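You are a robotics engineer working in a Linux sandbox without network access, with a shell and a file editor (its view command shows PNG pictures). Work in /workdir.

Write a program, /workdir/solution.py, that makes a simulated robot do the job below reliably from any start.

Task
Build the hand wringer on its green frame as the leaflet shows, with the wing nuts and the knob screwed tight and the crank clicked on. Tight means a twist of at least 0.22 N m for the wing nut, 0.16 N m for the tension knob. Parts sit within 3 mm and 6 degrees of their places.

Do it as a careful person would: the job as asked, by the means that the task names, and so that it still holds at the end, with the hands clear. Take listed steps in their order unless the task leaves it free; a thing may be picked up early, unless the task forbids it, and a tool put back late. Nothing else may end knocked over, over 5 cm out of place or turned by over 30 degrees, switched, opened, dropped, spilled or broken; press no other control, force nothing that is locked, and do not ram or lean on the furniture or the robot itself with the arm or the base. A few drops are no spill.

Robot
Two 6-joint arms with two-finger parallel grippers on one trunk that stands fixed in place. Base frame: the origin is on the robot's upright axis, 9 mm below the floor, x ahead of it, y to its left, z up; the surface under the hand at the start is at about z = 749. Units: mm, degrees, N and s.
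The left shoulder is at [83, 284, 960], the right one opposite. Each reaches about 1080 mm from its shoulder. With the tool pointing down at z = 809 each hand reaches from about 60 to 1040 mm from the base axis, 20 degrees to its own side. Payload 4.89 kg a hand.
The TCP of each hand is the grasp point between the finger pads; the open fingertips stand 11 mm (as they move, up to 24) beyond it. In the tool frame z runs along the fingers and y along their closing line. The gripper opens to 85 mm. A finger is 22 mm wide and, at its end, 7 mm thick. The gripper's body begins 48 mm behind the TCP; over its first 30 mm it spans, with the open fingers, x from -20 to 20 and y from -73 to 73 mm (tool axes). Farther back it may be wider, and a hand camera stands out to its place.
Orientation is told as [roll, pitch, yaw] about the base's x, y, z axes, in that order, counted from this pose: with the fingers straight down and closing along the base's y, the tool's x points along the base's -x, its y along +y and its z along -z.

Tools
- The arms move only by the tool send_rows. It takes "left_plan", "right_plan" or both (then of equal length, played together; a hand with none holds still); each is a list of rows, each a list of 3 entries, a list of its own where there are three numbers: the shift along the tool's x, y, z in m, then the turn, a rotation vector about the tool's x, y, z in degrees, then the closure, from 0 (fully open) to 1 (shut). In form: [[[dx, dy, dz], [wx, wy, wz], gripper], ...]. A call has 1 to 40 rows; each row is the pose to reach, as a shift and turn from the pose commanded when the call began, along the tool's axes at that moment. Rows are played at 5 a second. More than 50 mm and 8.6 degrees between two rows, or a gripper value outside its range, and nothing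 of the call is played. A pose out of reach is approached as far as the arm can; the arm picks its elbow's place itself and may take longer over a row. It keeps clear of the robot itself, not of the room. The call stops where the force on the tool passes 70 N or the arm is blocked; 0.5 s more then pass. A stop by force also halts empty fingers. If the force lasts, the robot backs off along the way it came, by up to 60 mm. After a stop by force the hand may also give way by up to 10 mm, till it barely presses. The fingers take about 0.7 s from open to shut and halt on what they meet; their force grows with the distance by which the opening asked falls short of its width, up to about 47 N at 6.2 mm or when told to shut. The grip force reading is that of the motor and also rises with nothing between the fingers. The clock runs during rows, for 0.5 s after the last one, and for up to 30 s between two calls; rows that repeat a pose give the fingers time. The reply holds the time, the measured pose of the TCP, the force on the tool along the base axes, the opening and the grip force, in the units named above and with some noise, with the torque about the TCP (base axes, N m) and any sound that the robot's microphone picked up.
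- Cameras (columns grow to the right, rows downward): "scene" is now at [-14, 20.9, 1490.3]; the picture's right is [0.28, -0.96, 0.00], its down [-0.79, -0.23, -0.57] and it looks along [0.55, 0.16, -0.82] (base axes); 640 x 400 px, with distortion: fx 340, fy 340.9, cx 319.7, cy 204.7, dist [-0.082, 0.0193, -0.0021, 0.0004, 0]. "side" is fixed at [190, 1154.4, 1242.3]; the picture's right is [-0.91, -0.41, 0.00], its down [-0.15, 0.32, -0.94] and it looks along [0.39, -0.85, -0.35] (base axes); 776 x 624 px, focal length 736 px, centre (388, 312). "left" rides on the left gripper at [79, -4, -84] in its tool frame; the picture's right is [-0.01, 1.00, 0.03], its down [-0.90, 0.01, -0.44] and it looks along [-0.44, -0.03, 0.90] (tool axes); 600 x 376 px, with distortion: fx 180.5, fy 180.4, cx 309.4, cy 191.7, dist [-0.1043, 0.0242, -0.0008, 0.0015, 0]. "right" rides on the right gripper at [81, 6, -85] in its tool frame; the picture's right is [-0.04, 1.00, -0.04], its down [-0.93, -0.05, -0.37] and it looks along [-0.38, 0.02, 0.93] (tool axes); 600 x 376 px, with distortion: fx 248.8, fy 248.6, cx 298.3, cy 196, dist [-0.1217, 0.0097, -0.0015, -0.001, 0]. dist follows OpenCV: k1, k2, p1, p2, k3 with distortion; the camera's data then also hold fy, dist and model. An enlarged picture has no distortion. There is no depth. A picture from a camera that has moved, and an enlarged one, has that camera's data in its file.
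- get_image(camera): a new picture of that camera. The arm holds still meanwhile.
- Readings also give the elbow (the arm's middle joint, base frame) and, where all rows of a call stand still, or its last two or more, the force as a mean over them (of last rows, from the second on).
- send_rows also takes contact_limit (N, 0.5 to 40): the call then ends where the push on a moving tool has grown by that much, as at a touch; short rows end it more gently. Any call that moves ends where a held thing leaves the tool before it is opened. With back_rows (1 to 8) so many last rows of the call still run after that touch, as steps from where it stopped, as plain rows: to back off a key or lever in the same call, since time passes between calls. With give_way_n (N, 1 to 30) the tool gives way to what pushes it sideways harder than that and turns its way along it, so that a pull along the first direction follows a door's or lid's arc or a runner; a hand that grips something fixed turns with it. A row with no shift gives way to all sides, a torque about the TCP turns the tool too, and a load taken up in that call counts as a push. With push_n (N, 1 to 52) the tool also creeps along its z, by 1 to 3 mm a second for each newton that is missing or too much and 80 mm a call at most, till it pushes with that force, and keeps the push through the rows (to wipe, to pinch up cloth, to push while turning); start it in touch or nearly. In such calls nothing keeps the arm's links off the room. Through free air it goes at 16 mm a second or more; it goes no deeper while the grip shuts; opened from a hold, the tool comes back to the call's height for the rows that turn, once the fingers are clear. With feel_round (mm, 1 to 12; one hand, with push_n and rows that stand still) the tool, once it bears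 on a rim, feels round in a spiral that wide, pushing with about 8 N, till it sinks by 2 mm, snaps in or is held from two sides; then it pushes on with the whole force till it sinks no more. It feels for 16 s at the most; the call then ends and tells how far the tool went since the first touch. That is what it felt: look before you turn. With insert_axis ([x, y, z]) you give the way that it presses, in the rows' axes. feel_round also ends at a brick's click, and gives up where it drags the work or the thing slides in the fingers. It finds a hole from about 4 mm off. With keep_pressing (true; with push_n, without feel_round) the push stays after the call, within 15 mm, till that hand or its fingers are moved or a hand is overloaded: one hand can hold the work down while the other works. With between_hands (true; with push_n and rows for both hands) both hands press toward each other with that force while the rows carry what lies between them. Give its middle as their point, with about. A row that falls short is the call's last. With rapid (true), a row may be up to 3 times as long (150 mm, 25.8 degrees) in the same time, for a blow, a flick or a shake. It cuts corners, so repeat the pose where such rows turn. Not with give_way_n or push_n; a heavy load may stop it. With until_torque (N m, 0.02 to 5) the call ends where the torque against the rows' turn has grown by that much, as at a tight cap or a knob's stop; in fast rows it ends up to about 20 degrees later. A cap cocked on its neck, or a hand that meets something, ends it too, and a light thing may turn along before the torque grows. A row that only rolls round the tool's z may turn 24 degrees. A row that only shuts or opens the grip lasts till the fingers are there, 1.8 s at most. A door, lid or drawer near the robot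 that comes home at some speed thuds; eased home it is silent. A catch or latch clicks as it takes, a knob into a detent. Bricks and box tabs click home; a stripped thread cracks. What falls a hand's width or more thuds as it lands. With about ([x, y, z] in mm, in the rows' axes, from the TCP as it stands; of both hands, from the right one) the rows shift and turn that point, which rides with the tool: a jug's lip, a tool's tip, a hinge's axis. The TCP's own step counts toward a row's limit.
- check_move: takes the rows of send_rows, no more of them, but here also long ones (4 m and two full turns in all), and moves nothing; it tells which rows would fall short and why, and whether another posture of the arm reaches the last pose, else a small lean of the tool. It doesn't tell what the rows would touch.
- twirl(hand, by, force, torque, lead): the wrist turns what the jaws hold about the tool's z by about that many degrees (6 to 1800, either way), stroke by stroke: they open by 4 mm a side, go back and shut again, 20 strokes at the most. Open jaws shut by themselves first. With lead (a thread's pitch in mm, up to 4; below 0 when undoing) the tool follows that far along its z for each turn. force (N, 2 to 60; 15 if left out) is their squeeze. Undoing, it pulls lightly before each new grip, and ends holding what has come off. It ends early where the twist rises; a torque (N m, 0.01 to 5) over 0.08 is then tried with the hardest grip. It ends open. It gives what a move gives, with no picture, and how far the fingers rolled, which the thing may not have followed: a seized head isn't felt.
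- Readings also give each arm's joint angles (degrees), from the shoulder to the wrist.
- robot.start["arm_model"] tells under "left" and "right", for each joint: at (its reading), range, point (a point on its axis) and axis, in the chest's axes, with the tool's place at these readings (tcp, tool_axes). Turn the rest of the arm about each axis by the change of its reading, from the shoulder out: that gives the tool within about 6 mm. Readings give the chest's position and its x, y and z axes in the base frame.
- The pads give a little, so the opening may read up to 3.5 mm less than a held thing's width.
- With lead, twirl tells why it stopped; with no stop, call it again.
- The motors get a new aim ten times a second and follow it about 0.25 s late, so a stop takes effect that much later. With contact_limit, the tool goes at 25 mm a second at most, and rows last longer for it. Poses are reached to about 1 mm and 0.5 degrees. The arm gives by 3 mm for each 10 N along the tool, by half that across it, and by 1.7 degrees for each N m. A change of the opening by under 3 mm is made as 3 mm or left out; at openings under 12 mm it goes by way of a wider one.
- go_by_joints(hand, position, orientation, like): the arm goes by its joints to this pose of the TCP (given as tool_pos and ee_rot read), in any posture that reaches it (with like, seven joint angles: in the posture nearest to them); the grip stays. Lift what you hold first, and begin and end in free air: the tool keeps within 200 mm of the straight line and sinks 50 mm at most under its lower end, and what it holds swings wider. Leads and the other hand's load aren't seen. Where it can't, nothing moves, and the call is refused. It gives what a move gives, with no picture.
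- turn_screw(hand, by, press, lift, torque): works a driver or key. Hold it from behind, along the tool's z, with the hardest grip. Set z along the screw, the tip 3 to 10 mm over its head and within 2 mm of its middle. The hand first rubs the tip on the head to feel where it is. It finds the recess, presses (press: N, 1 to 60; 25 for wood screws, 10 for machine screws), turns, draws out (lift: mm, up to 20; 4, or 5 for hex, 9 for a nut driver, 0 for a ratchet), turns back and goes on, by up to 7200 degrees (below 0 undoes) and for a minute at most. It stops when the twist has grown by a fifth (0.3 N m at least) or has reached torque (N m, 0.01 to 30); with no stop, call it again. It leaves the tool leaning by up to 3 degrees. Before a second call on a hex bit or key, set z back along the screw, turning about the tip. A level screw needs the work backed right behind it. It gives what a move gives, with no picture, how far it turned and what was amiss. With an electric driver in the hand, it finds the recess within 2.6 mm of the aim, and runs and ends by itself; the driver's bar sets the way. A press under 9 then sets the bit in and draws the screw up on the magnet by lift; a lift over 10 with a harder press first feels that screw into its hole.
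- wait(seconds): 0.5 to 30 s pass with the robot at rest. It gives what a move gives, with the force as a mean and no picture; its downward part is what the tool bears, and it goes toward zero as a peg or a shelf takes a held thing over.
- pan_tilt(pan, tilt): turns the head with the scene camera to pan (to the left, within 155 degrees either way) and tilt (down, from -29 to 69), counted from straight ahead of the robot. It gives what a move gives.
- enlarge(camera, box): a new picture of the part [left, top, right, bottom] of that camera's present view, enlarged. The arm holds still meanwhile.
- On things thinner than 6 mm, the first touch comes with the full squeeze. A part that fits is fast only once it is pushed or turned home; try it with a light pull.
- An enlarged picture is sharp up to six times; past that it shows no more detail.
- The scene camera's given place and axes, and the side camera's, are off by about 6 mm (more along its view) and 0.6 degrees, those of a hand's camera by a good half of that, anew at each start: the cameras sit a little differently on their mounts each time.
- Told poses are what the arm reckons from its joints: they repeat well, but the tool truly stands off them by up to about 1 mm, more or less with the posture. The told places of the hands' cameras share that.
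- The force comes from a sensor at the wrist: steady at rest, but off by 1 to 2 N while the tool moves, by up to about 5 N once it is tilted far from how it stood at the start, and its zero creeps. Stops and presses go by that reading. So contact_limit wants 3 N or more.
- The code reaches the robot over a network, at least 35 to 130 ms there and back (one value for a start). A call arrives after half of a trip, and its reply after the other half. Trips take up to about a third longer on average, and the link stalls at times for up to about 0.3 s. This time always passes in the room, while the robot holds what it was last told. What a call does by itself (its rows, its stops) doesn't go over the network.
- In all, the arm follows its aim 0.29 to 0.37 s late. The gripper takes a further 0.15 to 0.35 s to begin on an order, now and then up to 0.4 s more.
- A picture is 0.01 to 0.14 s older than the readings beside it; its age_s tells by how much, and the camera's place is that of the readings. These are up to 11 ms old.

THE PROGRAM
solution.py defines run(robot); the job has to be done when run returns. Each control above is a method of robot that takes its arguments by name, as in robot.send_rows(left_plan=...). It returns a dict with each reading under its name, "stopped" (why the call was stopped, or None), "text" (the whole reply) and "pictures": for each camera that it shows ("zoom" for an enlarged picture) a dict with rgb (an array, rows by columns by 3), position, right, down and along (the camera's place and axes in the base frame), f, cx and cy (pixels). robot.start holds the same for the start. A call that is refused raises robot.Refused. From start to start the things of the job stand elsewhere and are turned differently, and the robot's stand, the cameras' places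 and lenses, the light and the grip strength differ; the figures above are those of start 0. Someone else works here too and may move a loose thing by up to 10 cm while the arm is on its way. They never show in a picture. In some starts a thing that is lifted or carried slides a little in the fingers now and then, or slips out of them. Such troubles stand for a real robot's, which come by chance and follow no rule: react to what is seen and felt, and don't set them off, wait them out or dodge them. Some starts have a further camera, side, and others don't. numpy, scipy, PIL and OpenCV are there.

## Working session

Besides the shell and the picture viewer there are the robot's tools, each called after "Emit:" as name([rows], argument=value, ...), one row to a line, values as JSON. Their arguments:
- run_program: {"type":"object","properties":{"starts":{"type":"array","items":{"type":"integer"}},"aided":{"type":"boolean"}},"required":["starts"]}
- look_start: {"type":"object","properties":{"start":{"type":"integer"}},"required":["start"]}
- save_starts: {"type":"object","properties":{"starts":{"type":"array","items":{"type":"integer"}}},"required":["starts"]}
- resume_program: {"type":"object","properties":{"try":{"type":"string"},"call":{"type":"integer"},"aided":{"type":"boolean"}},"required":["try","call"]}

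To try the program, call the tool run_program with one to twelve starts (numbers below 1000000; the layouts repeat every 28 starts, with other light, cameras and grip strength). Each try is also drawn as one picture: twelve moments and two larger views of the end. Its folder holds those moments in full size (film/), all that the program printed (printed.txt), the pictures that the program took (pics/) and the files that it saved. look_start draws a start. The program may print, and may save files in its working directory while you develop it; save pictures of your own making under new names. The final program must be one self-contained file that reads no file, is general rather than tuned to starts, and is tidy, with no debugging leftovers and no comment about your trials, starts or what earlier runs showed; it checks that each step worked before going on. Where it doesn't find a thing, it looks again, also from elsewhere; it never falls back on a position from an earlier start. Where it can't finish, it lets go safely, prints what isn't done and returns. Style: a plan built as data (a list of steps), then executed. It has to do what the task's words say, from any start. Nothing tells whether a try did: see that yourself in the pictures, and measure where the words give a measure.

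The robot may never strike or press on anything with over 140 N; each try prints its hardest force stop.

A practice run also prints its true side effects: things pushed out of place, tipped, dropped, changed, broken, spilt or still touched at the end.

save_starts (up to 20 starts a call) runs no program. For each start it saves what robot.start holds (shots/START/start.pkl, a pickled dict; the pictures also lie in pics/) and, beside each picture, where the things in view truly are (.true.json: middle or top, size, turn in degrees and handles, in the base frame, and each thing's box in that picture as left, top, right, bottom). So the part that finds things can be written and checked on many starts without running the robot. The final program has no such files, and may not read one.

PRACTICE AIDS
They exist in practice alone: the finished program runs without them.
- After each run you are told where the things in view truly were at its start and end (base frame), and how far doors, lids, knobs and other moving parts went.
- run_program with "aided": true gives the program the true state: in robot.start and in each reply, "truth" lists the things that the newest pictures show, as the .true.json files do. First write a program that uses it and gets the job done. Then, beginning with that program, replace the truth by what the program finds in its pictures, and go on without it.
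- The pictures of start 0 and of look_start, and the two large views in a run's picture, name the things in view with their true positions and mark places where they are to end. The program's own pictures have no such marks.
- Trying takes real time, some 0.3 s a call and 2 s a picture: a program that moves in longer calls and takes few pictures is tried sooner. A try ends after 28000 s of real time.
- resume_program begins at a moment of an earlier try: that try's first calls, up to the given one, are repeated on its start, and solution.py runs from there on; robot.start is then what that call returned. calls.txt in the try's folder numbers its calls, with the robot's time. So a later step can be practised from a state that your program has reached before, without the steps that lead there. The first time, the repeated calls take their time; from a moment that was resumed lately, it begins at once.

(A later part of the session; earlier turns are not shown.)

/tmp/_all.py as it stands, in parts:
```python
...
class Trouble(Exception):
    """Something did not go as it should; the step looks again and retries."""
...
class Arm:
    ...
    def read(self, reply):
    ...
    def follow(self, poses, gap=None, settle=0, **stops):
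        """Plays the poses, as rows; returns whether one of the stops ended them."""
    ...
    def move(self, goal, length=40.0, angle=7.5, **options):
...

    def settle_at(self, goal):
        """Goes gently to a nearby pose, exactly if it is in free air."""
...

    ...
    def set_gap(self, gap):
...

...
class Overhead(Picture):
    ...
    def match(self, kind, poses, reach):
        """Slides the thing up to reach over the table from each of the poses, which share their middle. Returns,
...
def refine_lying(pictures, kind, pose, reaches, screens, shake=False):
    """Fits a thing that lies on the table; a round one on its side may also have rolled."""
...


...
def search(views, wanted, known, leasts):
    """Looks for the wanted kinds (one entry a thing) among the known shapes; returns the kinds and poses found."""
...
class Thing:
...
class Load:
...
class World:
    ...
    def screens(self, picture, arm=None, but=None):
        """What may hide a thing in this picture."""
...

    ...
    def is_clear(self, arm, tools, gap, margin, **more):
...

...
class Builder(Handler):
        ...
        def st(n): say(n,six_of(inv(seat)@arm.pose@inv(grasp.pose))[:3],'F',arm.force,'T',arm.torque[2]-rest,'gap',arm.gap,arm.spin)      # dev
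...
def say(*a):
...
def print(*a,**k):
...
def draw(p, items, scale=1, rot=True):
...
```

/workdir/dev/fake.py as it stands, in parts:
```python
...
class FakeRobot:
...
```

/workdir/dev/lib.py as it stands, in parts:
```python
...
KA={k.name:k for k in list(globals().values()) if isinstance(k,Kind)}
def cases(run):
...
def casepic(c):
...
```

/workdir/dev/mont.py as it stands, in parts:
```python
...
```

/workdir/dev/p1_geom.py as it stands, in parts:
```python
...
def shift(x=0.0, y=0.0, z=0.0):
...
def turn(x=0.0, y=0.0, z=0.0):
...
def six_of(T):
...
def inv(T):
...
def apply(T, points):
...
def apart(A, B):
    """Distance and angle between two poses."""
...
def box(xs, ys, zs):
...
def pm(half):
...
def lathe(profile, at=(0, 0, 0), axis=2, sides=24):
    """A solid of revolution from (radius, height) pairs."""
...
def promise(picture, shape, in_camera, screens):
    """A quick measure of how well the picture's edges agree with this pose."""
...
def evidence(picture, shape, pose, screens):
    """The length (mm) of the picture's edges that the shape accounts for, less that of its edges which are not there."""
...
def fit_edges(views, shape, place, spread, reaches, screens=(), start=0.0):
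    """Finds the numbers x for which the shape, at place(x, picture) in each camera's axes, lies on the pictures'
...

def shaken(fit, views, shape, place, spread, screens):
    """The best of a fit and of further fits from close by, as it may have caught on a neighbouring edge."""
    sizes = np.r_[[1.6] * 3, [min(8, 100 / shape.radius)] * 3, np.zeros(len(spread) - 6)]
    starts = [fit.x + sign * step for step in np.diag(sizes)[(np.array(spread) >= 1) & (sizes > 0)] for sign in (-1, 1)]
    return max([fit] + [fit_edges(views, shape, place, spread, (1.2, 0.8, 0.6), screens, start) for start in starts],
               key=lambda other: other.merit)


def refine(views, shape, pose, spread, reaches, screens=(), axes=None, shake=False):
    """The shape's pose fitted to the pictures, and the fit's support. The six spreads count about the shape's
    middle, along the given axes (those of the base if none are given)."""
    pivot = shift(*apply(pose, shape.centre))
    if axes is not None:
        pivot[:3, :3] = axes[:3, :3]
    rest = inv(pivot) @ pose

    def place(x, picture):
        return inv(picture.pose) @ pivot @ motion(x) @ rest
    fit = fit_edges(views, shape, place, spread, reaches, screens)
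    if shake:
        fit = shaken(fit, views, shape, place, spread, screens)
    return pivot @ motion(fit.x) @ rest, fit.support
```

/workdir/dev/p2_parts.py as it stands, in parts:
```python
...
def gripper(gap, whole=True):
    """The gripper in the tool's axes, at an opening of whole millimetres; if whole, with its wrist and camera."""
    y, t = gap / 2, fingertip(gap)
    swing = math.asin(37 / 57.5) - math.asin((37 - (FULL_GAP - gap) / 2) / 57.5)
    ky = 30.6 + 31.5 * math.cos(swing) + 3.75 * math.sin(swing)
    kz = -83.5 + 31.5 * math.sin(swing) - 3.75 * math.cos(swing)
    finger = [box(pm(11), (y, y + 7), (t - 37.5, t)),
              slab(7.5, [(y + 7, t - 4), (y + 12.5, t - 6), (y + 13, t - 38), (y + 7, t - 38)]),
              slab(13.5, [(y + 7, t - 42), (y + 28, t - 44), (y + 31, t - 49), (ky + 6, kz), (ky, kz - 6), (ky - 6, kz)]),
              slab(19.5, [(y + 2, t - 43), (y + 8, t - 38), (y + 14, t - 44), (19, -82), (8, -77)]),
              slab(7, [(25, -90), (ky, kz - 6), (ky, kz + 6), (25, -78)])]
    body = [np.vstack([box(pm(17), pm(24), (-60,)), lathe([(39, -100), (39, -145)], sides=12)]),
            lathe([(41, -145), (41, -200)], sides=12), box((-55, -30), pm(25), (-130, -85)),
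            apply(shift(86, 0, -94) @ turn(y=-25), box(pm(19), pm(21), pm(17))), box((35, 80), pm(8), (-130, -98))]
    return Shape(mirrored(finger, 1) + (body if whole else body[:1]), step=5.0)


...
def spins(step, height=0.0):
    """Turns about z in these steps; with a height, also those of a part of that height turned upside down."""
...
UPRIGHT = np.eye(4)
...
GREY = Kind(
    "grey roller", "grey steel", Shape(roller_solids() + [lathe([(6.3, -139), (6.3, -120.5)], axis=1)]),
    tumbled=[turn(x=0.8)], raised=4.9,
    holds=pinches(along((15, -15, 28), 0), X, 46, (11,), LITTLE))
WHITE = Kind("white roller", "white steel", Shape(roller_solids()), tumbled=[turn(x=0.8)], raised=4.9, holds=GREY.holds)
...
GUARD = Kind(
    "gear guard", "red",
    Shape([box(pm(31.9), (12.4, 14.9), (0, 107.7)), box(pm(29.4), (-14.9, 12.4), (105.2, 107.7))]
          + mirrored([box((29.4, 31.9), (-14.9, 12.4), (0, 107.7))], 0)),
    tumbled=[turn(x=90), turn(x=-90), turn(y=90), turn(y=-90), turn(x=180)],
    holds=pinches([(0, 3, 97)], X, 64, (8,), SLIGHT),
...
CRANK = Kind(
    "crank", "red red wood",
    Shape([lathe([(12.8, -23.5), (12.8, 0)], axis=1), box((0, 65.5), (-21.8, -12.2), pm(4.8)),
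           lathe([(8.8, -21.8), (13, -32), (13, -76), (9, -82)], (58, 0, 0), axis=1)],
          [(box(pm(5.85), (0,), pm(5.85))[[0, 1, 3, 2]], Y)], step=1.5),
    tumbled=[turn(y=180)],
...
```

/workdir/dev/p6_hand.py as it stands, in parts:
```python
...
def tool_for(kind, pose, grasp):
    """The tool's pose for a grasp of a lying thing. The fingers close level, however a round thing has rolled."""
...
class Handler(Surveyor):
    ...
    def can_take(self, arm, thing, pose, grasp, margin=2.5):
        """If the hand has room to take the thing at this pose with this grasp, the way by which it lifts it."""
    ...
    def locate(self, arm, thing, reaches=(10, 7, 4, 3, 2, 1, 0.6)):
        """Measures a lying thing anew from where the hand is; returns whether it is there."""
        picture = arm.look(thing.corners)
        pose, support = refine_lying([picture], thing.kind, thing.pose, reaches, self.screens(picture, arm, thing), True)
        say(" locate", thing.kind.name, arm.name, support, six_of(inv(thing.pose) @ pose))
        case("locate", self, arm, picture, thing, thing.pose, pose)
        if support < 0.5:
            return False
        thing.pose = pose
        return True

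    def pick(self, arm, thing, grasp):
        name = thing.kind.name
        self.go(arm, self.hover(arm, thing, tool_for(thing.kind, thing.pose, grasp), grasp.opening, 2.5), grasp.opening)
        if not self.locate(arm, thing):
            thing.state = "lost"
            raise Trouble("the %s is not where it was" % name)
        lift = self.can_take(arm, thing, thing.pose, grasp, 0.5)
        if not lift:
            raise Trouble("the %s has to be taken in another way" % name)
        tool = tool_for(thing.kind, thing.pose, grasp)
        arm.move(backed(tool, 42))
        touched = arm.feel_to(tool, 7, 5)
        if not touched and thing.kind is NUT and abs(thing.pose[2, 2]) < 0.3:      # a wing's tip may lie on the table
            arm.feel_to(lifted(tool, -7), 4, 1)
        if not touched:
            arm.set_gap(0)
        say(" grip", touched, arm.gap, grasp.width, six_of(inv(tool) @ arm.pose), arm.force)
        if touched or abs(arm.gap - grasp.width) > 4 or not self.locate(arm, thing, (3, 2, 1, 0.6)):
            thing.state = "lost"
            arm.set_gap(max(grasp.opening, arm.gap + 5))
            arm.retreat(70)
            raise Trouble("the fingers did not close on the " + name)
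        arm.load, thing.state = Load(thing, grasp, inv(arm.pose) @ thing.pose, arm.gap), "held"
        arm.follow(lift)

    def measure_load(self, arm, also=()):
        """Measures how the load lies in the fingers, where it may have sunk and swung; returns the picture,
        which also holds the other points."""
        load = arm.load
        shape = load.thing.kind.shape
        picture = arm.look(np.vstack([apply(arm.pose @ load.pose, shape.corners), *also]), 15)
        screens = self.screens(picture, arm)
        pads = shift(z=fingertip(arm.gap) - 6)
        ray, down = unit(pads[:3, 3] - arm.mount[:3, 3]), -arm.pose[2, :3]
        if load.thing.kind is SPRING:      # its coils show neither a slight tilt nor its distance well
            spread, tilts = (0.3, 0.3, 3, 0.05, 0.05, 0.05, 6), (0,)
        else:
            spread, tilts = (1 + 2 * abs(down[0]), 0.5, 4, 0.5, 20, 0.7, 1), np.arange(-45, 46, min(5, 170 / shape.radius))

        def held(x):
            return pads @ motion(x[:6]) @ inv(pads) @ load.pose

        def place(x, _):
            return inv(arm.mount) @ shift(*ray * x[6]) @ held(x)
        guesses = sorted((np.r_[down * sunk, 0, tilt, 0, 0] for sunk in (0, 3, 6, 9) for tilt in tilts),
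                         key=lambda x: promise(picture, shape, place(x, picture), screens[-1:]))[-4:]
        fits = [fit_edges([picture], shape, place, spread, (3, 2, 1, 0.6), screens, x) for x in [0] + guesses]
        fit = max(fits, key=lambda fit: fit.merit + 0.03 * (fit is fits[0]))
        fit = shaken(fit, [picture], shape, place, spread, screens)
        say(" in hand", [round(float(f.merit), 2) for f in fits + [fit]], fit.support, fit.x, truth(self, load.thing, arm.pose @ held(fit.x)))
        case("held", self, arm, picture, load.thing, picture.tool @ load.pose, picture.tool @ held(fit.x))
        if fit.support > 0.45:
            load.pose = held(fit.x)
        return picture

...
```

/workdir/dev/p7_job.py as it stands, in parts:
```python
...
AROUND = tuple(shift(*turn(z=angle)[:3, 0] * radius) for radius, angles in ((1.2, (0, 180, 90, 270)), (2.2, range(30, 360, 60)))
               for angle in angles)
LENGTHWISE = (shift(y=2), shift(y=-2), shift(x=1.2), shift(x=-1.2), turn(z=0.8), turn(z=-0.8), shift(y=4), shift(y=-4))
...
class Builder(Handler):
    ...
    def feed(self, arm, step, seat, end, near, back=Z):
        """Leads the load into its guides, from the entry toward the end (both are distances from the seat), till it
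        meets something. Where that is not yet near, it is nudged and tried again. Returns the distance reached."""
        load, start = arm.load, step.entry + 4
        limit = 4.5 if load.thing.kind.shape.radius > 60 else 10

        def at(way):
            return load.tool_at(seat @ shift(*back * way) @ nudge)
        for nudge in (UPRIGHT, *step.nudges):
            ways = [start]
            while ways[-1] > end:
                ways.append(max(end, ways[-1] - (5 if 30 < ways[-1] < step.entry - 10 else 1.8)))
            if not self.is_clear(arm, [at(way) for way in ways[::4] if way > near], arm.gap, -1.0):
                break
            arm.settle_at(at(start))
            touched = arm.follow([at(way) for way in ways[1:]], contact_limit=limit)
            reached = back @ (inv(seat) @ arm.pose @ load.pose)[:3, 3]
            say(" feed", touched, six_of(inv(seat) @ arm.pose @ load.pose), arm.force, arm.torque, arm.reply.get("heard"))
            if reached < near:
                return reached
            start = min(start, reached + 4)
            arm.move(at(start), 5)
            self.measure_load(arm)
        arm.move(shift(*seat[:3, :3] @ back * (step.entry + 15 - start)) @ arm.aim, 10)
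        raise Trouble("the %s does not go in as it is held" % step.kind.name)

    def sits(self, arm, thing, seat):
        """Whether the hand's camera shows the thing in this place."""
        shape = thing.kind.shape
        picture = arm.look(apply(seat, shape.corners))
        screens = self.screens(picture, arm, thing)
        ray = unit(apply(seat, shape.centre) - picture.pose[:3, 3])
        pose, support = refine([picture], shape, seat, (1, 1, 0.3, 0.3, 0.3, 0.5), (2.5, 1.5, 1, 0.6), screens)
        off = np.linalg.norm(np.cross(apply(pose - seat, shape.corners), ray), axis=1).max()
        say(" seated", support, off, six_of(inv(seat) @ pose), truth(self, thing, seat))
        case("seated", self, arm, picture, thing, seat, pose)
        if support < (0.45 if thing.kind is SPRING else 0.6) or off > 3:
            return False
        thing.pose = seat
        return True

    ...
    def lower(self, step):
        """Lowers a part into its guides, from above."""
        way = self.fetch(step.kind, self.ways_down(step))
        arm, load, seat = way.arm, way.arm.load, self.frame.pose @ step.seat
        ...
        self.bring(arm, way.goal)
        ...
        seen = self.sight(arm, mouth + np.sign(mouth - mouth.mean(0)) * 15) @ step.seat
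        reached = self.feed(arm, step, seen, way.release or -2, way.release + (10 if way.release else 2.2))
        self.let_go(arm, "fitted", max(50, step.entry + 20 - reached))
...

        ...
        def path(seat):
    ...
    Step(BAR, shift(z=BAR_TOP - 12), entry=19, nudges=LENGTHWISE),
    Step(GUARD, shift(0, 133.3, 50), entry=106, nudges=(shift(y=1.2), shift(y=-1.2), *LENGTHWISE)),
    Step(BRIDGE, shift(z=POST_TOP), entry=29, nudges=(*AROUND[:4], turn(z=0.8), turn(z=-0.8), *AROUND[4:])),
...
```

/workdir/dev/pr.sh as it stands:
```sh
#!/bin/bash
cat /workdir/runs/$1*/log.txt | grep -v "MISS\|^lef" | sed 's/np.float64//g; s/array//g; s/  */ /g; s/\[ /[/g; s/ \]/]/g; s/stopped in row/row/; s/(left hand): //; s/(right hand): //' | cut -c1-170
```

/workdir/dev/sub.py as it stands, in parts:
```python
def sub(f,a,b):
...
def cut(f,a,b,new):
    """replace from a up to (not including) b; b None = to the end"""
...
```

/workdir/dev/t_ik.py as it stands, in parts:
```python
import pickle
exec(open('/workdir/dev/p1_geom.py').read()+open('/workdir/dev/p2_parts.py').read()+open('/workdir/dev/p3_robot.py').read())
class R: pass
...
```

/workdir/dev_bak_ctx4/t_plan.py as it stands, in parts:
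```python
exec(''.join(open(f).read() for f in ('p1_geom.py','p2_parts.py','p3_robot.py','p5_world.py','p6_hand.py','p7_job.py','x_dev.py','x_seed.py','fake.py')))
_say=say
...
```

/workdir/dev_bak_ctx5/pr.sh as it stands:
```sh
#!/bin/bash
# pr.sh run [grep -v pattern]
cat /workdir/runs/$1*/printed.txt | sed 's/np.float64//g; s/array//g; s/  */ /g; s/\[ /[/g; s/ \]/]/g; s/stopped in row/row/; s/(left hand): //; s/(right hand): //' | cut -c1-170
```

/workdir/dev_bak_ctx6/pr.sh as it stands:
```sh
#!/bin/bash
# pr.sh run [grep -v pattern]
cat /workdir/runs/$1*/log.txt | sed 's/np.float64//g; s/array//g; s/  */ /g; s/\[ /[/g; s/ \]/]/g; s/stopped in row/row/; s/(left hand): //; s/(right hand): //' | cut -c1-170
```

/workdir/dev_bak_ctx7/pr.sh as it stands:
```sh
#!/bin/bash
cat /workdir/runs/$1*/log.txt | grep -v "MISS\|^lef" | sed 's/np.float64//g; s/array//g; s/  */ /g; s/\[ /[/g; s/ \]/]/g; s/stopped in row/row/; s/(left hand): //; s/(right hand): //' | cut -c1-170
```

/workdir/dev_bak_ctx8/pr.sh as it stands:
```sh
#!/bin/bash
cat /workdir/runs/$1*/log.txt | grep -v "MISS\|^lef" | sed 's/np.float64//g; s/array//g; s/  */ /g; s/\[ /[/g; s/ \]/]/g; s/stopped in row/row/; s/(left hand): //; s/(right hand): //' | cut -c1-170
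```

View /tmp/a.jpg

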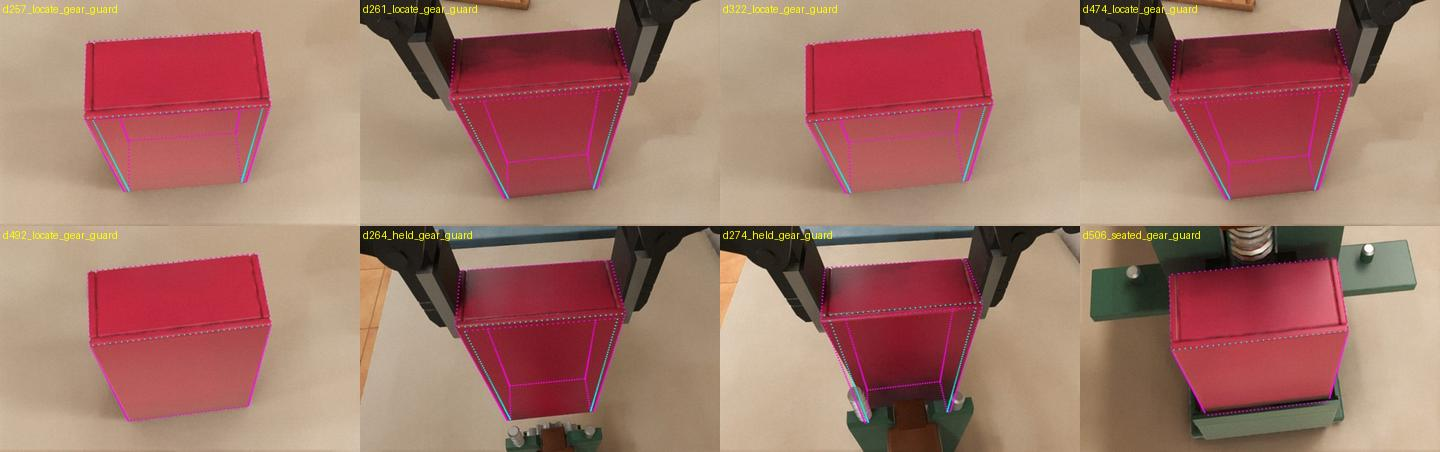

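```bash
cd /workdir/dev; cat > slips.py <<'E'
import re,glob,sys,pickle,numpy as np
for f in sorted(g for a in sys.argv[1:] for g in glob.glob(f'../runs/{a}_*/log.txt')):
    L=open(f).read().split('\n')
    try: st=pickle.load(open(f[:-7]+'state_cal.pkl','rb'))
    except Exception: continue
    tz=[T for n,T,s in st['things'] if n=='frame'][0][2,3]; out=[]
    for i,l in enumerate(L):
        if 'SLIP' in l:
            a=[np.array(x.split(),float) for x in re.findall(r'\[([^\]]*)\]',l)]
            name=next((re.search(r': the (.*) slipped',m)[1] for m in L[i:i+3] if 'slipped' in m),'?'); end=None
            for m in L[i+1:]:
                q=re.match(r' inspect (\D+) ([\d.-]+) ([\d.-]+) \[([^\]]*)\] \[([^\]]*)\]',m)
                if q and float(q[2])+2*float(q[3])>1.5: end=np.array(q[4].split(),float); up=float(q[5].split()[2]); break
                if ' grip' in m: break
            out.append('%s h%d d%d->%s'%(name.split()[0]+name.split()[-1][:2],a[0][2]-tz,np.linalg.norm(a[-1][:2]) if len(a)>1 else -1,'?' if end is None else '%d%s'%(np.linalg.norm((end-a[0])[:2]),'' if up>.9 else 't')))
    print(f[8:20],sum(' grip' in l for l in L),'; '.join(out))
E
python3 slips.py 030 031 034
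```

```text
030_start31/ 22 
030_start32/ 1 
030_start33/ 26 
030_start37/ 18 
031_start200 26 geargu h346 d75->160t; crankcr h72 d30->30
031_start201 23 tensionkn h72 d35->?
031_start203 20 
031_start204 16 
031_start206 0 
031_start207 21 
031_start208 19 feedbo h116 d505->?
034_start209 31 drippa h74 d21->20; greyro h289 d12->32; coilsp h80 d0->16; feedbo h76 d1->0
034_start210 21 
034_start211 19 
034_start212 28 feedbo h220 d346->31
034_start213 27 coilsp h280 d121->?; coilsp h77 d11->8; geargu h151 d3->100t; wingnu h266 d233->159t
034_start214 19 
034_start215 23 
034_start216 28 wingnu h229 d13->100t; wingnu h242 d491->456t; wingnu h272 d420->387t; feedbo h68 d74->73; feedbo h212 d9->11
```

```bash
cd /workdir/dev; ./pr.sh 031_start201 | grep -A12 "SLIP" | cut -c1-170; n=$(grep SLIP ../runs/031_start201/log.txt | awk '{print $2}'); sed -n "$((n-1)),$((n+12))p" ../runs/031_start201/calls.txt | tr '\n' ';'; echo; ./pr.sh 034_start216 | awk '/DONE top/{c++} /DONE tension/{c=0} c>=1' | grep "SLIP\|HEARD\|==\|relay\|inspect\|grip\|Fitting" | head -40
```

```text
 SLIP 508 row 3 the held thing left the tool; 23.6 38.8 [366.1 -146. 818.3] [17.46 -31.47 54.02]
Fitting the tension knob: the tension knob slipped from the fingers.
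 HEARD 509 thud
 sightings tension knob [((0.17), [551.0, 33.0]), ((0.16), [537.0, 38.0]), ((0.16), [536.0, 48.0])]
 sightings tension knob [((0.22), [530.0, -62.0]), ((0.16), [537.0, 38.0]), ((0.12), [543.0, -25.0])]
 sightings tension knob [((0.21), [644.0, 69.0]), ((0.16), [654.0, 193.0]), ((0.16), [643.0, 46.0]), ((0.15), [656.0, 270.0]), ((0.14), [653.0, 229.0])]
 sightings tension knob [((0.36), [600.0, 211.0]), ((0.34), [588.0, 57.0]), ((0.32), [586.0, 204.0]), ((0.31), [575.0, 65.0]), ((0.3), [583.0, 72.0])]
 sightings tension knob [((0.33), [864.0, 703.0]), ((0.32), [885.0, 701.0]), ((0.3), [872.0, 742.0]), ((0.3), [864.0, 740.0]), ((0.3), [952.0, 697.0])]
 sightings tension knob [((0.36), [586.0, 204.0]), ((0.33), [864.0, 703.0]), ((0.32), [885.0, 701.0]), ((0.3), [872.0, 742.0]), ((0.3), [864.0, 740.0])]
 sightings tension knob [((0.31), [779.0, -180.0]), ((0.27), [990.0, 17.0]), ((0.24), [965.0, 35.0]), ((0.23), [542.0, 62.0]), ((0.19), [932.0, 690.0])]
 sightings tension knob [((0.37), [557.0, 83.0]), ((0.37), [551.0, 78.0]), ((0.37), [569.0, 190.0]), ((0.37), [561.0, 81.0]), ((0.33), [593.0, 194.0])]
 sightings tension knob [((0.29), [584.0, 27.0]), ((0.21), [645.0, 70.0]), ((0.17), [654.0, 191.0]), ((0.16), [656.0, 269.0]), ((0.15), [655.0, 270.0])]
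 sightings tension knob [((0.37), [600.0, 211.0]), ((0.34), [588.0, 55.0]), ((0.32), [586.0, 201.0]), ((0.3), [590.0, 68.0]), ((0.29), [576.0, 71.0])]
507 1095.4 s enlarge;508 1097.2 s send_rows;509 1098.7 s send_rows;510 1100.2 s send_rows;511 1105.2 s send_rows;512 1105.3 s enlarge;513 1108.0 s send_rows;514 1108.1 s enlarge;515 1113.6 s send_rows;516 1113.6 s enlarge;517 1116.2 s send_rows;518 1116.3 s enlarge;519 1121.0 s send_rows;520 1125.3 s send_rows;
 grip False 39.9 39.8 [-1.39 0.42 1. 0.02 0.07 -0.16] [-1.1 -4.5 2.1]
== wing nut right 3.53 (([51.18, -13.78, 0.]), 74.929289691401)
 grip False 39.9 39.8 [-1.2 0.22 0.79 0.14 0.23 -0.18] [0.3 -0.6 1.6]
== wing nut left 3.53 (([13.65, -51.21, 0.]), 14.929289691400992)
 HEARD 667 thud
 SLIP 667 row 5 the held thing left the tool; 7.3 39.9 [749.4 -179.5 972.4] [-12.91 -1.94 220.22]
Fitting the wing nut: the wing nut slipped from the fingers.
 inspect wing nut 0.97 0.63 [655.75 -217.13 752.] [-0.33 0.94 0.01] TRUE[-1.6 -0.5 0.]
 inspect wing nut 0.88 0.7 [602.94 -300.99 752.19] [-0.33 0.94 -0.] TRUE[-3.3 -2.5 -0.2]
 grip False 38.9 39.8 [-1.72 0.13 0.47 -0.03 -0.11 0.04] [-3. -0.5 7.]
== wing nut right 3.53 (([51.18, -13.78, 0.]), 74.929289691401)
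 SLIP 718 row 8 the force on the tool changed 16.8 38.9 [812.6 144.2 985.8] [209.22 444.42 233.39]
Fitting the wing nut: the wing nut slipped from the fingers.
 SLIP 721 row 4 the held thing left the tool; 0.0 16.8 [783.5 79.3 1015.8] [180.12 379.52 263.39]
Fitting the wing nut: the wing nut slipped from the fingers.
 inspect tension knob 0.81 0.42 [730.02 -304.54 763.22] [0.89 -0.46 -0.02] 
 grip False 38.9 38.9 [-0.23 0.21 -0.41 -0.04 0.27 0.03] [-1.1 -1.2 -1.3]
== tension knob left 2.47 (([15.6 , -33.55, 0.]), 24.929289691400996)
```

```bash
cd /workdir/dev; f(){ ./pr.sh $1 | awk "/$2/{c++} /$3/{if(c)exit} c>=1" | grep "feed [TF]\|==\|Fitting\|in hand" | awk '{ if($1=="feed") printf "(%s %s %s)", $3,$4,$5; else if($1=="in") {if(n++<2) print $0} else {n=0; print "\n"$0}}' | cut -c1-260; }; f 034_start211 "== crank" "DONE crank"; f 034_start212 "== grey" "DONE grey"; f 034_start216 "== pale" "== grey"
```

```text
== crank right 0.0 [0.02 -121.6 82.73 0.1 6.87 0.]
 in hand [0.63, 0.53, 0.63, 0.63, 0.63, 0.63] 0.74 [0.01 0.14 0.21 -0.06 1.28 -0.27 0.01] 
 in hand [0.63, 0.63, 0.51, 0.63, 0.63, 0.63] 0.73 [-0.05 0.11 0.09 -0.06 -0.1 -0.15 0.04] 
([-0.11 -16.25 -0.77)([1.24 -16.18 -0.62)([-1.69 -16.07 -0.4)([-0.13 -16.09 1.02)([-0.03 -16.09 -1.42)([1.89 -16. 1.14)([0.17 -16.04 2.33)([-2.18 -16.34 0.64)([-2. -16.24 -0.91)([-0.14 -16.17 -2.75)([1.57 -16.07 -1.06)([0.41 -15.85 -0.43)([0.08 -16.36 -0.27)
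Fitting the crank: the crank does not go in as it is held.
 in hand [0.62, 0.46, 0.62, 0.62, 0.62, 0.62] 0.73 [-0.04 0.1 0.06 -0.02 -0.05 -0.1 0.03] 
 in hand [0.6, 0.41, 0.41, 0.6, 0.6, 0.6] 0.73 [0.05 0. -0.03 0.02 0.07 -0.04 -0.03] 

== crank right 0.0 [-1.03 -120.21 83. 0.08 7.91 -0.02]
 in hand [0.75, 0.75, 0.75, 0.75, 0.75, 0.75] 0.96 [-0.55 0.07 0.21 -0.06 -0.77 -0.16 0.35] 
 in hand [0.75, 0.74, 0.75, 0.75, 0.75, 0.75] 0.96 [-0.18 0.06 0.22 -0.18 -0.02 -0.05 0.12] 
([-0.02 0.13 0.46)

== grey roller left 0.5 release at 0.0
 in hand [0.84, 0.84, 0.84, 0.84, 0.84, 0.84] 0.91 [-0.94 -0.12 0.14 0.04 -0.14 -0. 0.64] TRUE[3.9 -2.3 1.]
 in hand [0.8, 0.8, 0.8, 0.8, 0.8, 0.8] 0.88 [-0.48 0.04 0.16 0.02 0.07 -0.01 0.31] TRUE[3.2 -1.5 0.4]
([0.47 -0.52 86.01)([0.48 2.68 87.63)([0.4 -2.37 87.9)([0.5 -0.32 12.56)([0.49 -0.05 16.22)([0.56 0.04 13.2)([0.43 0.12 14.42)([0.51 3.15 17.26)([0.39 -2.43 17.64)
Fitting the grey roller: the grey roller does not go in as it is held.
 in hand [0.89, 0.89, 0.89, 0.89, 0.89, 0.89] 0.95 [-1.26 0.03 -0.17 0.07 0.76 -0.13 0.78] TRUE[2.9 6.7 -1.7]
 in hand [0.92, 0.92, 0.92, 0.92, 0.92, 0.92] 0.96 [-0.69 0. 0.25 0.04 0.12 0.02 0.47] TRUE[2. 7.1 0.3]

== grey roller left 0.5 release at 0.0
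 in hand [0.84, 0.84, 0.84, 0.84, 0.84, 0.84] 0.92 [-0.79 -0.09 0.33 0.03 0. -0.02 0.54] TRUE[3.4 -2. 1.4]
 in hand [0.8, 0.8, 0.8, 0.8, 0.8, 0.8] 0.88 [-0.23 0.07 0.14 0.02 -0. -0.04 0.15] TRUE[3.7 -1.2 1.1]
([0.83 -0.1 102.11)([0.4 1.95 102.75)([0.3 -2.24 99.95)([1.04 0.41 89.44)([0.41 -0.17 91.98)([0.81 -0.21 90.31)([0.47 -0.5 91.01)([0.54 3.66 91.54)([0.52 -3.87 93.11)
Fitting the grey roller: the grey roller does not go in as it is held.
 in hand [0.88, 0.88, 0.88, 0.88, 0.88, 0.88] 0.95 [-0.83 0.03 0.01 -0.03 -3.34 0.28 0.49] TRUE[2.6 7.5 3.]
 in hand [0.93, 0.93, 0.93, 0.93, 0.93, 0.93] 0.98 [-0.56 0.03 0.04 -0.01 0.12 0.02 0.27] TRUE[2.2 7.5 0.5]

== grey roller left 0.5 release at 0.0
 in hand [0.84, 0.84, 0.84, 0.84, 0.29, 0.84] 0.9 [-0.94 -0.01 0.45 0.05 -0.06 -0.03 0.64] TRUE[3.5 -2.5 1.2]
 in hand [0.8, 0.8, 0.8, 0.8, 0.8, 0.8] 0.89 [-0.17 0.05 0.18 0.02 -0.05 -0.02 0.11] TRUE[4.1 -2.1 1.2]
([0.49 -0.48 84.81)([0.2 2.48 82.11)([0.12 -2.5 81.41)([1. -0.32 0.14)

== pale bearing block left 0.0 release at 74
 in hand [0.82, 0.55, 0.82, 0.82, 0.82, 0.82] 0.84 [-0.29 -0.04 -0.27 -0.01 0.06 -0.08 0.18] TRUE[0. -0. -0.8]
([0.07 0.12 73.53) in hand [0.9, 0.89, 0.9, 0.89, 0.9, 0.9] 0.87 [-0.16 0.05 -0.02 -0.05 -0.07 -0.04 0.03] TRUE[-0.8 -0.1 -0.6]

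== pale bearing block left 3.0 release at 62
 in hand [0.81, 0.81, 0.81, 0.81, 0.81, 0.81] 0.91 [-0.35 0.08 -0.03 0.05 0.02 -0.07 0.08] TRUE[-0.7 0.2 -0.4]
([0. 0.01 72.9) in hand [0.88, 0.75, 0.87, 0.88, 0.61, 0.88] 0.96 [0.13 0.04 -0.15 -0.14 0.06 0.16 -0.05] TRUE[0.4 0.3 0.3]
([0.64 0.13 73.15)([-0.33 -0.45 73.1)([0.09 0.53 72.8)([-0.33 -0.79 73.09)([0.82 0.3 73.07)([0.55 0.64 73.21)([-0.13 0.71 72.84)([-0.48 0.35 72.78)([-0.42 -0.45 72.72)([-0.05 -0.51 72.83)
Fitting the pale bearing block: the pale bearing block does not go in as it is held.
 in hand [0.81, 0.52, 0.81, 0.81, 0.81, 0.81] 0.82 [-0.07 0.03 0.05 -0.08 -0.03 -0.19 0.01] TRUE[0. 0.7 -0.2]

== pale bearing block left 1.0 release at 68
 in hand [0.82, 0.82, 0.83, 0.83, 0.82, 0.83] 0.81 [-0.42 -0.15 0.02 0.06 -0.01 0. 0.16] TRUE[0.4 0.3 -0.4]
([0.08 -0.18 78.95) in hand [0.77, 0.77, 0.77, 0.6, 0.59, 0.78] 0.83 [0.12 -0.36 -0. 0.23 0.07 1.22 0.05] TRUE[0.4 -0.3 -0.4]
([0.31 0.16 78.78)([-0.16 0.09 78.82)([-0.1 0.5 78.71)([0.18 -0.15 78.68)([0.13 0.36 78.99)([0.29 0.51 79.33)([-0.79 0.58 78.96)([-0.71 -0.64 78.87)([-0.86 -0.77 78.87)([0.06 -0.1 78.68)
Fitting the pale bearing block: the pale bearing block does not go in as it is held.
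 in hand [0.79, 0.78, 0.79, 0.78, 0.79, 0.79] 0.84 [-0.35 0.51 0.23 -0.55 0.02 -1.26 -0.01] TRUE[-0.1 0.3 -0.1]

== pale bearing block left 1.0 release at 68
 in hand [0.83, 0.82, 0.83, 0.82, 0.83, 0.83] 0.81 [-0.33 0.12 0.11 0.1 -0.01 0.01 0.07] TRUE[0.4 0.5 0.2]
([-0. -0.03 78.65) in hand [0.76, 0.6, 0.77, 0.62, 0.77, 0.77] 0.9 [0.19 -0.39 -0.01 0.22 0.09 1.42 0.04] TRUE[0.2 0.2 -0.1]
([0.34 0.11 78.68)([-0.88 -0.17 78.66)([0.21 0.72 78.84)([-0.08 -0.89 78.68)([0.06 0.53 78.52)([-0.05 0.69 78.79)([-1.07 0.53 78.51)([-1.12 -0.06 78.53)([-0.73 -0.33 78.39)([0.3 -0.03 78.28)
Fitting the pale bearing block: the pale bearing block does not go in as it is held.
 in hand [0.79, 0.79, 0.79, 0.79, 0.79, 0.79] 0.81 [-0.22 0.44 0. 0.22 0.16 -1.32 -0.04] TRUE[-0.3 0.5 -0.]

== pale bearing block left 1.0 release at 68
 in hand [0.82, 0.82, 0.82, 0.82, 0.82, 0.82] 0.8 [-0.14 -0.16 0.29 0.05 -0.02 0.01 0.09] TRUE[-0.1 0.3 0.4]
([0.04 -0.2 78.25) in hand [0.78, 0.79, 0.63, 0.75, 0.62, 0.79] 0.84 [0.19 -0.42 -0.09 0.54 -0. 1.33 0.04] TRUE[0.4 0.1 -0.6]
([0.38 0.25 78.49)([-0.54 0.14 78.24)([-0.75 0.38 78.29)([-0.98 -0.6 78.)
```

```bash
cd /workdir/dev; R=../runs/034_start216; ./pr.sh 034_start216 | grep -A400 "release at 62" | grep "feed T" | sed -n '1,3p;12,13p'; ./pr.sh 034_start211 | grep -B4 "== crank" | grep -v grip;  python3 mont.py /tmp/a.jpg 3 0.85 $(ls $R/d*held_pale* | sed -n '4p;18p') $(ls ../runs/034_start212/d*held_grey* | sed -n '1p;6p') $(ls ../runs/034_start211/d*held_crank* | sed -n '2p;4p')
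```

```text
 feed True [0. 0.01 72.9 0.02 -0.21 -0.12] [-0.4 0.7 -0.3] [-0.04 -0.02 -0.04] None
 feed True [0.64 0.13 73.15 0. 0.35 0.11] [-1.1 -0.5 0.4] [0.06 0. 0.] None
 feed True [-0.33 -0.45 73.1 -0.03 -0.28 -0.14] [0.4 -0.4 -0.2] [0.05 -0.03 -0.02] None
 feed True [0.08 -0.18 78.95 -0.21 0.03 0.03] [-0.8 -0.1 0.3] [0.07 -0.01 -0.02] None
 feed True [0.31 0.16 78.78 -0.26 -0.05 -0.15] [-3.6 -0.4 0.7] [0.1 0.01 -0.02] None
 square 0.74 [0.02 -1.1 0.73 0.1 6.87 0.]
 locate crank right 0.97 [-0.57 0.17 0.62 0.02 0.01 0.44]
 locate crank right 0.9 [1.12 0.01 0.22 0.02 0. -0.17]
== crank right 0.0 [0.02 -121.6 82.73 0.1 6.87 0.]
--
 square 0.75 [-1.03 0.29 1. 0.08 7.91 -0.02]
 locate crank right 0.97 [0.5 0.63 -0. 0. 0.01 -2.94]
 locate crank right 0.91 [0.82 0.21 0.14 0.02 0. -0.16]
== crank right 0.0 [-1.03 -120.21 83. 0.08 7.91 -0.02]
```

View /tmp/a.jpg

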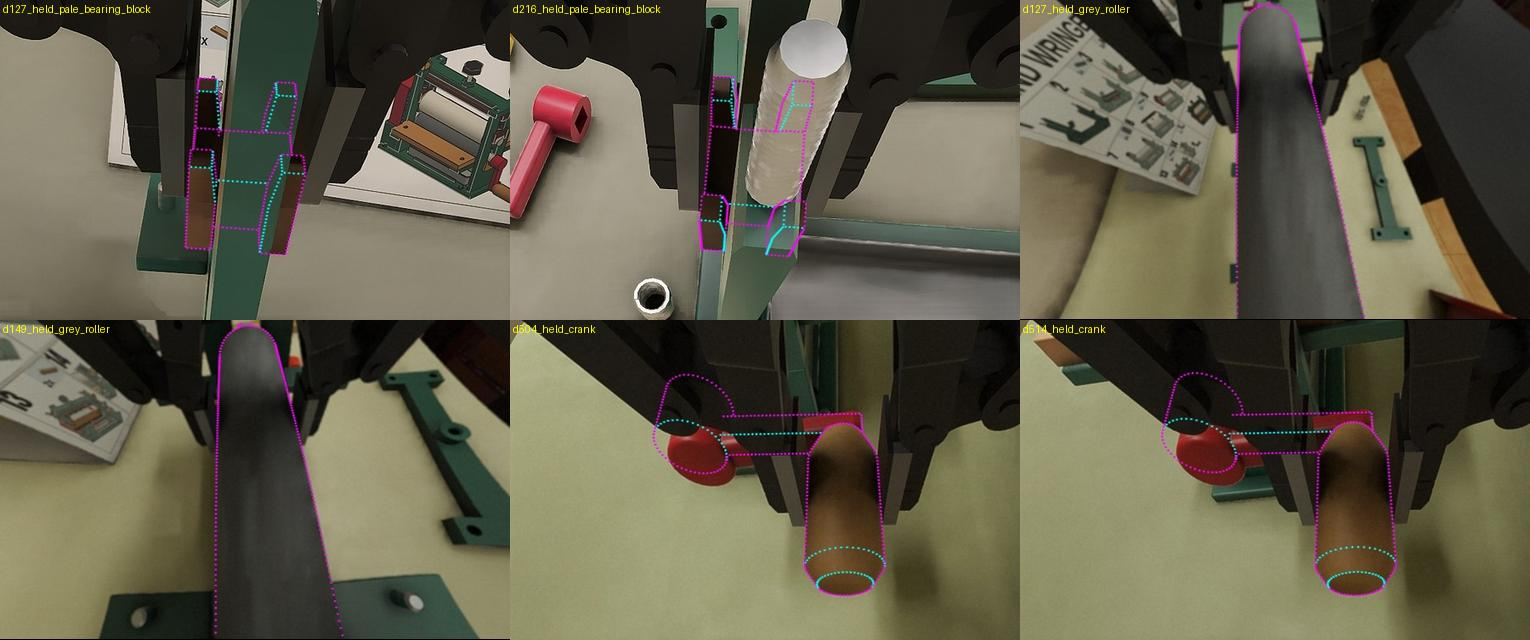

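```bash
cd /workdir/dev; for r in ../runs/031_start20[013478] ../runs/034_*; do echo -n "${r: -3} "; ./pr.sh $(basename $r) | awk '/== (grey|white)/{c=1; printf "\n   %s ",$2} /DONE|Fitting/{c=0} c&&/in hand/{t=$0; sub(/.*TRUE/,"",t)} c&&/guide/{printf "T%s G%s %s %s",t,$3,$4,$5} c&&/feed/{printf " (%s %s %s)",$3,$4,$5} c&&/seated/{s=$0; sub(/.*TRUE/,"",s); printf " S%s",s}' | cut -c1-130 | head -3 | tr -d '\n['; echo; done
```

```text
200    grey T-2.3 -0.9 0.8] G0.11 0.07 0.01 (0.38 0.29 0.99) S-1.4 -0.8 0.1]   white T-1.9 0.2 0.8] G0.3 0.18 -0. (-0.27 -0.02 0.91) S-1.4 0. 0.6]
201    grey T-3.9 -2.2 -0.4] G0.39 1.01 0.16 (-0.04 0.45 0.11) S-2.8 -1.6 -1.]   white T-2.4 -1.5 -1.] G0.37 1.35 -0.18 (0.28 0.56 0.84) S-1.8 0.4 -0.5]
203    grey T-2.9 -1.8 0.2] G-0.09 0.19 -0.01 (0.52 -0.09 0.35) S-3.2 -2.2 0.4]   white T-2.7 -0.5 0.2] G0.02 0.26 -0.37 (0.21 -0.21 1.33) S-2.2 -1.3 0.9]
204    grey T-1.4 -1.7 0.7] G-0.83 0.47 -0.08 (-0.17 0.14 49.81) (0.17 1.51 -0.09) S-1.4 0.7 0.3]   white T-0.6 -0.5 0.1] G-0.97 0.13 -0.07 (-0.41 0.16 0.24) S-0.4 -0.4 0.8]
207    grey T1. -1. 0.6] G0.64 0.16 -0.31 (0.03 0.16 0.15) S3. -0.4 -0.7]   white T0.9 -0.2 0.7] G0.47 -0.04 -0.43 (0.14 -0.32 0.33) S3. -0.6 -0.2]
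208    grey T-2.8 -1.7 1.6] G-0.29 0.2 -0.38 (0.37 0.31 -1.12) S-2.1 -1.4 0.]   white T-3. -0.9 -0.1] G-0.18 0.09 -0.29 (-0.27 -0.4 -0.58) S-2.1 -1.6 0.5]
209    grey    grey T4.1 -1.3 0.4] G-0.12 0.09 -0.03 (0.36 0.35 -0.06) S4.4 -0.4 0.4]
210    grey T-4.8 -2.1 -0.2] G1.03 -0.31 -0.14 (0.26 0.68 -1.19) S-3.8 -2.6 -7.9]   white T-4.5 -0.2 -1.4] G1. -0.36 -0.29 (0.26 0.38 0.66) S-2.8 -1.7 -7.4]
211    grey T-3.2 -2. 0.7] G-0.47 0.28 -0.06 (0.24 0.38 0.14) S-2.9 -1. 1.]   white T-2.4 -0.4 0.] G-0.57 0.44 -0.04 (0.61 -0.23 0.29) S-1.9 -1. 0.5]
212    grey T3.2 -1.5 0.4] G-0.13 0.16 -0.36 (0.47 -0.52 86.01) (0.48 2.68 87.63) (0.4 -2.37 87.9) (0.5 -0.32 12.56) (0.49 -0.0   grey T3.7 -1.2 1.1] G-0.15 0.18 -0.31 (0.83 -0.1 102.11) (0.4 1.95 102.75) (0.3 -2.24 99.95) (1.04 0.41 89.44) (0.41 -0.
213    grey T-2. -1.1 3.2] G-0.75 -1.53 -0.73 (-0.24 0.18 79.65) (0.54 1.68 0.27) S-1.9 -0.8 0.7]   white T-1.6 -1. 2.4] G-0.7 -1.29 -0.77 (0.04 0.5 -0.14) S-0.9 -1. 1.2]
214    grey T0.8 -2.3 1.3] G0.44 0.5 -0.25 (0.36 -0.56 -0.29) S2.7 -1.7 -0.1]   white T0.8 -0.9 0.2] G0.52 0.57 -0.26 (0.01 0.14 0.35) S2.7 0.1 0.4]
215    grey T-3.5 -2.2 0.1] G0.02 0.52 -0.71 (0.15 -0.31 1.) S-2.3 -2.1 1.1]   white T-2.8 -0.6 1.] G0.14 0.47 -0.38 (-0.03 0.11 0.69) S-1.3 -1.1 0.6]
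216    grey T3.6 -1.7 -0.1] G-0.13 0.27 -0.07 (0.04 -0.58 0.06) S4.2 -1.8 0.2]   white T3. -0.2 -0.] G-0.13 0.18 -0.03 (0.14 0.4 0.03) S3.2 0.1 -0.3]
```

```bash
cd /workdir/dev; cat > /tmp/e2.py <<'E'
from sub import *
sub('p2_parts.py','''lathe([(39, -100), (39, -145)], sides=12)]),
''','''lathe([(39, -100), (39, -145)], sides=12)]), box(pm(17), pm(20), (-60, -48)),
''')
sub('p2_parts.py','body if whole else body[:1]','body if whole else body[:1]')
cut('p1_geom.py','def shaken(','def refine(','''def shaken(fit, views, shape, place, spread, screens):
    """The best of a fit and of further fits from close by, as it may have caught on a neighbouring edge;
    a large shape may also have caught with its long edges alone, far from its place."""
    def refit(start):
        return fit_edges(views, shape, place, spread, (1.2, 0.8, 0.6), screens, start)

    def worth(other):
        return sum(evidence(picture, shape, picture.pose @ place(other.x, picture), screens) for picture in views)
    sizes = np.r_[[1.6] * 3, [min(8, 100 / shape.radius)] * 3, np.zeros(len(spread) - 6)]
    steps = np.diag(sizes)[(np.array(spread) >= 1) & (sizes > 0)]
    if shape.radius > 45:
        rivals = [refit(max((fit.x + k * step for k in range(-12, 13) if abs(k) > 1),
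                            key=lambda x: promise(views[0], shape, place(x, views[0]), screens[-1:]))) for step in steps]
        fit = max([fit] + rivals, key=lambda other: worth(other) + 15 * (other is fit))
    return max([fit] + [refit(fit.x + sign * step) for step in steps for sign in (-1, 1)], key=lambda other: other.merit)


''')
cut('p7_job.py','        for nudge in (UPRIGHT, *step.nudges):','        arm.move(shift(*seat[:3, :3] @ back','''        untried, best = [UPRIGHT], math.inf
        while untried:
            nudge, ways = untried.pop(0), [start]
            while ways[-1] > end:
                ways.append(max(end, ways[-1] - (5 if 30 < ways[-1] < step.entry - 10 else 1.8)))
            if apart(nudge, UPRIGHT)[0] > 4.5 or not self.is_clear(arm, [at(way) for way in ways[::4] if way > near], arm.gap, -1.0):
                continue
            arm.settle_at(at(start))
            touched = arm.follow([at(way) for way in ways[1:]], contact_limit=limit)
            reached = back @ (inv(seat) @ arm.pose @ load.pose)[:3, 3]
            say(" feed", touched, six_of(inv(seat) @ arm.pose @ load.pose), arm.force, arm.torque, arm.reply.get("heard"))
            if reached < near:
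                return reached
            if reached < best - 2.2:
                untried, best = [nudge @ further for further in step.nudges], reached
            start = min(start, reached + 4)
            arm.move(at(start), 5)
            self.measure_load(arm)
''')
sub('p7_job.py','way.release + (10 if way.release else 2.2))','step.slide + 14 if way.release else 2.2)')
sub('p7_job.py','(2.5, 1.5, 1, 0.6), screens)\n        off','(2.5, 1.5, 1, 0.6), screens, seat, shape.radius > 45)\n        off')
sub('p7_job.py','nudges=(shift(y=1.2), shift(y=-1.2), *LENGTHWISE)','nudges=(*AROUND[3::-1], turn(z=1.5), turn(z=-1.5), *AROUND[4:])')
sub('p6_hand.py','''            spread, tilts = (1 + 2 * abs(down[0]), 0.5, 4, 0.5, 20, 0.7, 1)''','''            roll = 10 if load.thing.kind is CRANK else 0.5      # about its round handle
            spread, tilts = (1 + 2 * abs(down[0]), 0.5, 4, roll, 20, 0.7, 1)''')
sub('p6_hand.py','''        pose, support = refine_lying([picture], thing.kind, thing.pose, reaches, self.screens(picture, arm, thing), True)
''','''        screens = self.screens(picture, arm, thing)
        flips = spins(180) if thing.kind in (GUARD, GREY, WHITE) and thing.pose[2, 2] > 0.99 else [UPRIGHT]      # much alike from behind
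        pose, support = max((refine_lying([picture], thing.kind, thing.pose @ flip, reaches, screens, True) for flip in flips),
                            key=lambda fit: evidence(picture, thing.kind.shape, fit[0], screens) - apart(fit[0], thing.pose)[1] / 4)
''')
sub('p6_hand.py','''        lift = self.can_take(arm, thing, thing.pose, grasp, 0.5)
        if not lift:
            raise Trouble("the %s has to be taken in another way" % name)
        tool = tool_for(thing.kind, thing.pose, grasp)
''','''        lift, tool = self.can_take(arm, thing, thing.pose, grasp, 0.5), tool_for(thing.kind, thing.pose, grasp)
        if not lift or apart(tool, arm.pose)[1] > 40:
            raise Trouble("the %s has to be taken in another way" % name)
''')
sub('p6_hand.py','''        if not touched:
            arm.set_gap(0)
''','''            arm.set_gap(grasp.width - 5)
        if not touched and arm.gap > grasp.width - 4:
            arm.set_gap(0)
''')
E
PYTHONPATH=. python3 /tmp/e2.py; cat > t_cases.py <<'E'
# re-run locate / measure_load / sits on saved cases with the present code; print where the result differs
exec(open('lib.py').read()); exec(open('fake.py').read())
kinds=sys.argv[1].split(','); whats=sys.argv[2].split(','); push=float(sys.argv[3]); say=lambda *a:None; got={}
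def case(what,w,arm,p,thing,before,after): got['T']=after
ims=[]; n=0; t0=time.time()
for R in sys.argv[4:]:
    run=R.rstrip('/').split('/')[-1]; seen={}
    if not os.path.exists(R+'/cases.pkl'): continue
    w=Builder(FakeRobot(0))
    for c in cases(run):
        k=KA[c['kind']]; key=c['what'],c['kind']; seen[key]=seen.get(key,0)+1
        if not any(q in k.name for q in kinds) or c['what'] not in whats or seen[key]>3: continue
        p,_=casepic(c); arm=w.arms[0]; arm.pose=c['tool']; arm.gap=c['gap']; arm.mount=inv(c['tool'])@c['cam']; arm.look=lambda *a: p
        w.things=[Thing(KA[a],T,s) for a,T,s in c['things']]; start=c['after']@shift(y=push*(-1)**n) if push else c['before']; t=Thing(k,start); w.things.append(t); ok=''
        if c['what']=='locate': ok=w.locate(arm,t,*([(3,2,1,.6)] if np.linalg.norm(apply(inv(c['tool'])@start,k.shape.skin),axis=1).min()<35 else []))
        elif c['what']=='held': t.state='held'; arm.load=Load(t,k.holds[0],inv(c['tool'])@start); w.measure_load(arm)
        else: ok=w.sits(arm,t,start)
        d=np.linalg.norm(apply(got['T']-c['after'],k.shape.corners),axis=1).max(); n+=1
        if d>2:
            print(run[-3:],c['n'],c['what'],k.name,ok,six_of(inv(c['after'])@got['T']).round(1))
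            ims.append(np.vstack([cv2.resize(draw(p,[(k.shape,T)]),(400,250),interpolation=cv2.INTER_AREA) for T in (c['after'],got['T'])]))
print(n,'cases',(time.time()-t0)/n,'s each')
if ims:
    ims=ims[:8]; ims+=[ims[0]*0]*(-len(ims)%4); Image.fromarray(np.vstack([np.hstack(ims[i:i+4]) for i in range(0,len(ims),4)])).save('/tmp/a.jpg',quality=88)
E
(python3 t_cases.py roller,crank,guard locate,held,seated 0 ../runs/034_* > /tmp/o1.txt; cp /tmp/a.jpg /tmp/b.jpg) & python3 t_cases.py pan,bar,bridge,board locate,held,seated 0 ../runs/034_* > /tmp/o2.txt; wait; cat /tmp/o1.txt /tmp/o2.txt
```

```text
209 185 locate white roller True [  0.  -10.9   0.1  -0.    0.    0. ]
209 194 held white roller  [-0.1 -6.2  2.5  0.1  0.   0. ]
209 199 seated white roller False [ 0.  -6.  -0.   0.1  0.  -0. ]
211 502 held crank  [ 0.5  0.2 -7.8  0.5 -8.  -0. ]
211 504 held crank  [ 0.7  0.3 -7.9  0.4 -8.  -0.2]
211 508 held crank  [ 0.6  0.2 -7.9  0.4 -8.1 -0. ]
213 865 locate gear guard True [  -0.2    0.2   -0.1   -0.1    0.1 -179.9]
213 869 locate gear guard True [  0.1  -0.   -0.1   0.   -0.  179.9]
214 205 seated gear guard False [ 0.  -1.9 -0.1  0.2 -0.   0.1]
215 257 locate gear guard True [  -0.    -0.1   -0.3    0.    -0.1 -180. ]
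215 261 locate gear guard True [ -0.   -0.1   0.1   0.    0.1 180. ]
215 264 held gear guard  [-0.1 -7.4  0.7 -4.5  0.1  0.3]
215 266 held gear guard  [ 1.3 -6.1  0.3 -4.  -0.7 -0.6]
215 322 locate gear guard True [ -0.   -0.1  -0.2  -0.    0.1 180. ]
163 cases 0.7732494974428891 s each
209 1017 seated pressure bar True [ 0.  -2.  -0.3  0.3 -0.   0. ]
210 322 seated pressure bar True [-0.   3.3 -0.   0.2  0.  -0. ]
212 780 seated feed board False [-0.1 11.  -0.8  0.2  0.   0.1]
213 793 seated pressure bar False [ 4.1 -0.2  0.4 -0.2  0.  -0.3]
213 800 seated pressure bar False [12.2  0.2 -1.  -0.1 -0.2  0.1]
215 255 seated pressure bar True [-0.8  0.2  0.5 -0.4 -0.  -0.5]
196 cases 0.6144668545041766 s each
```

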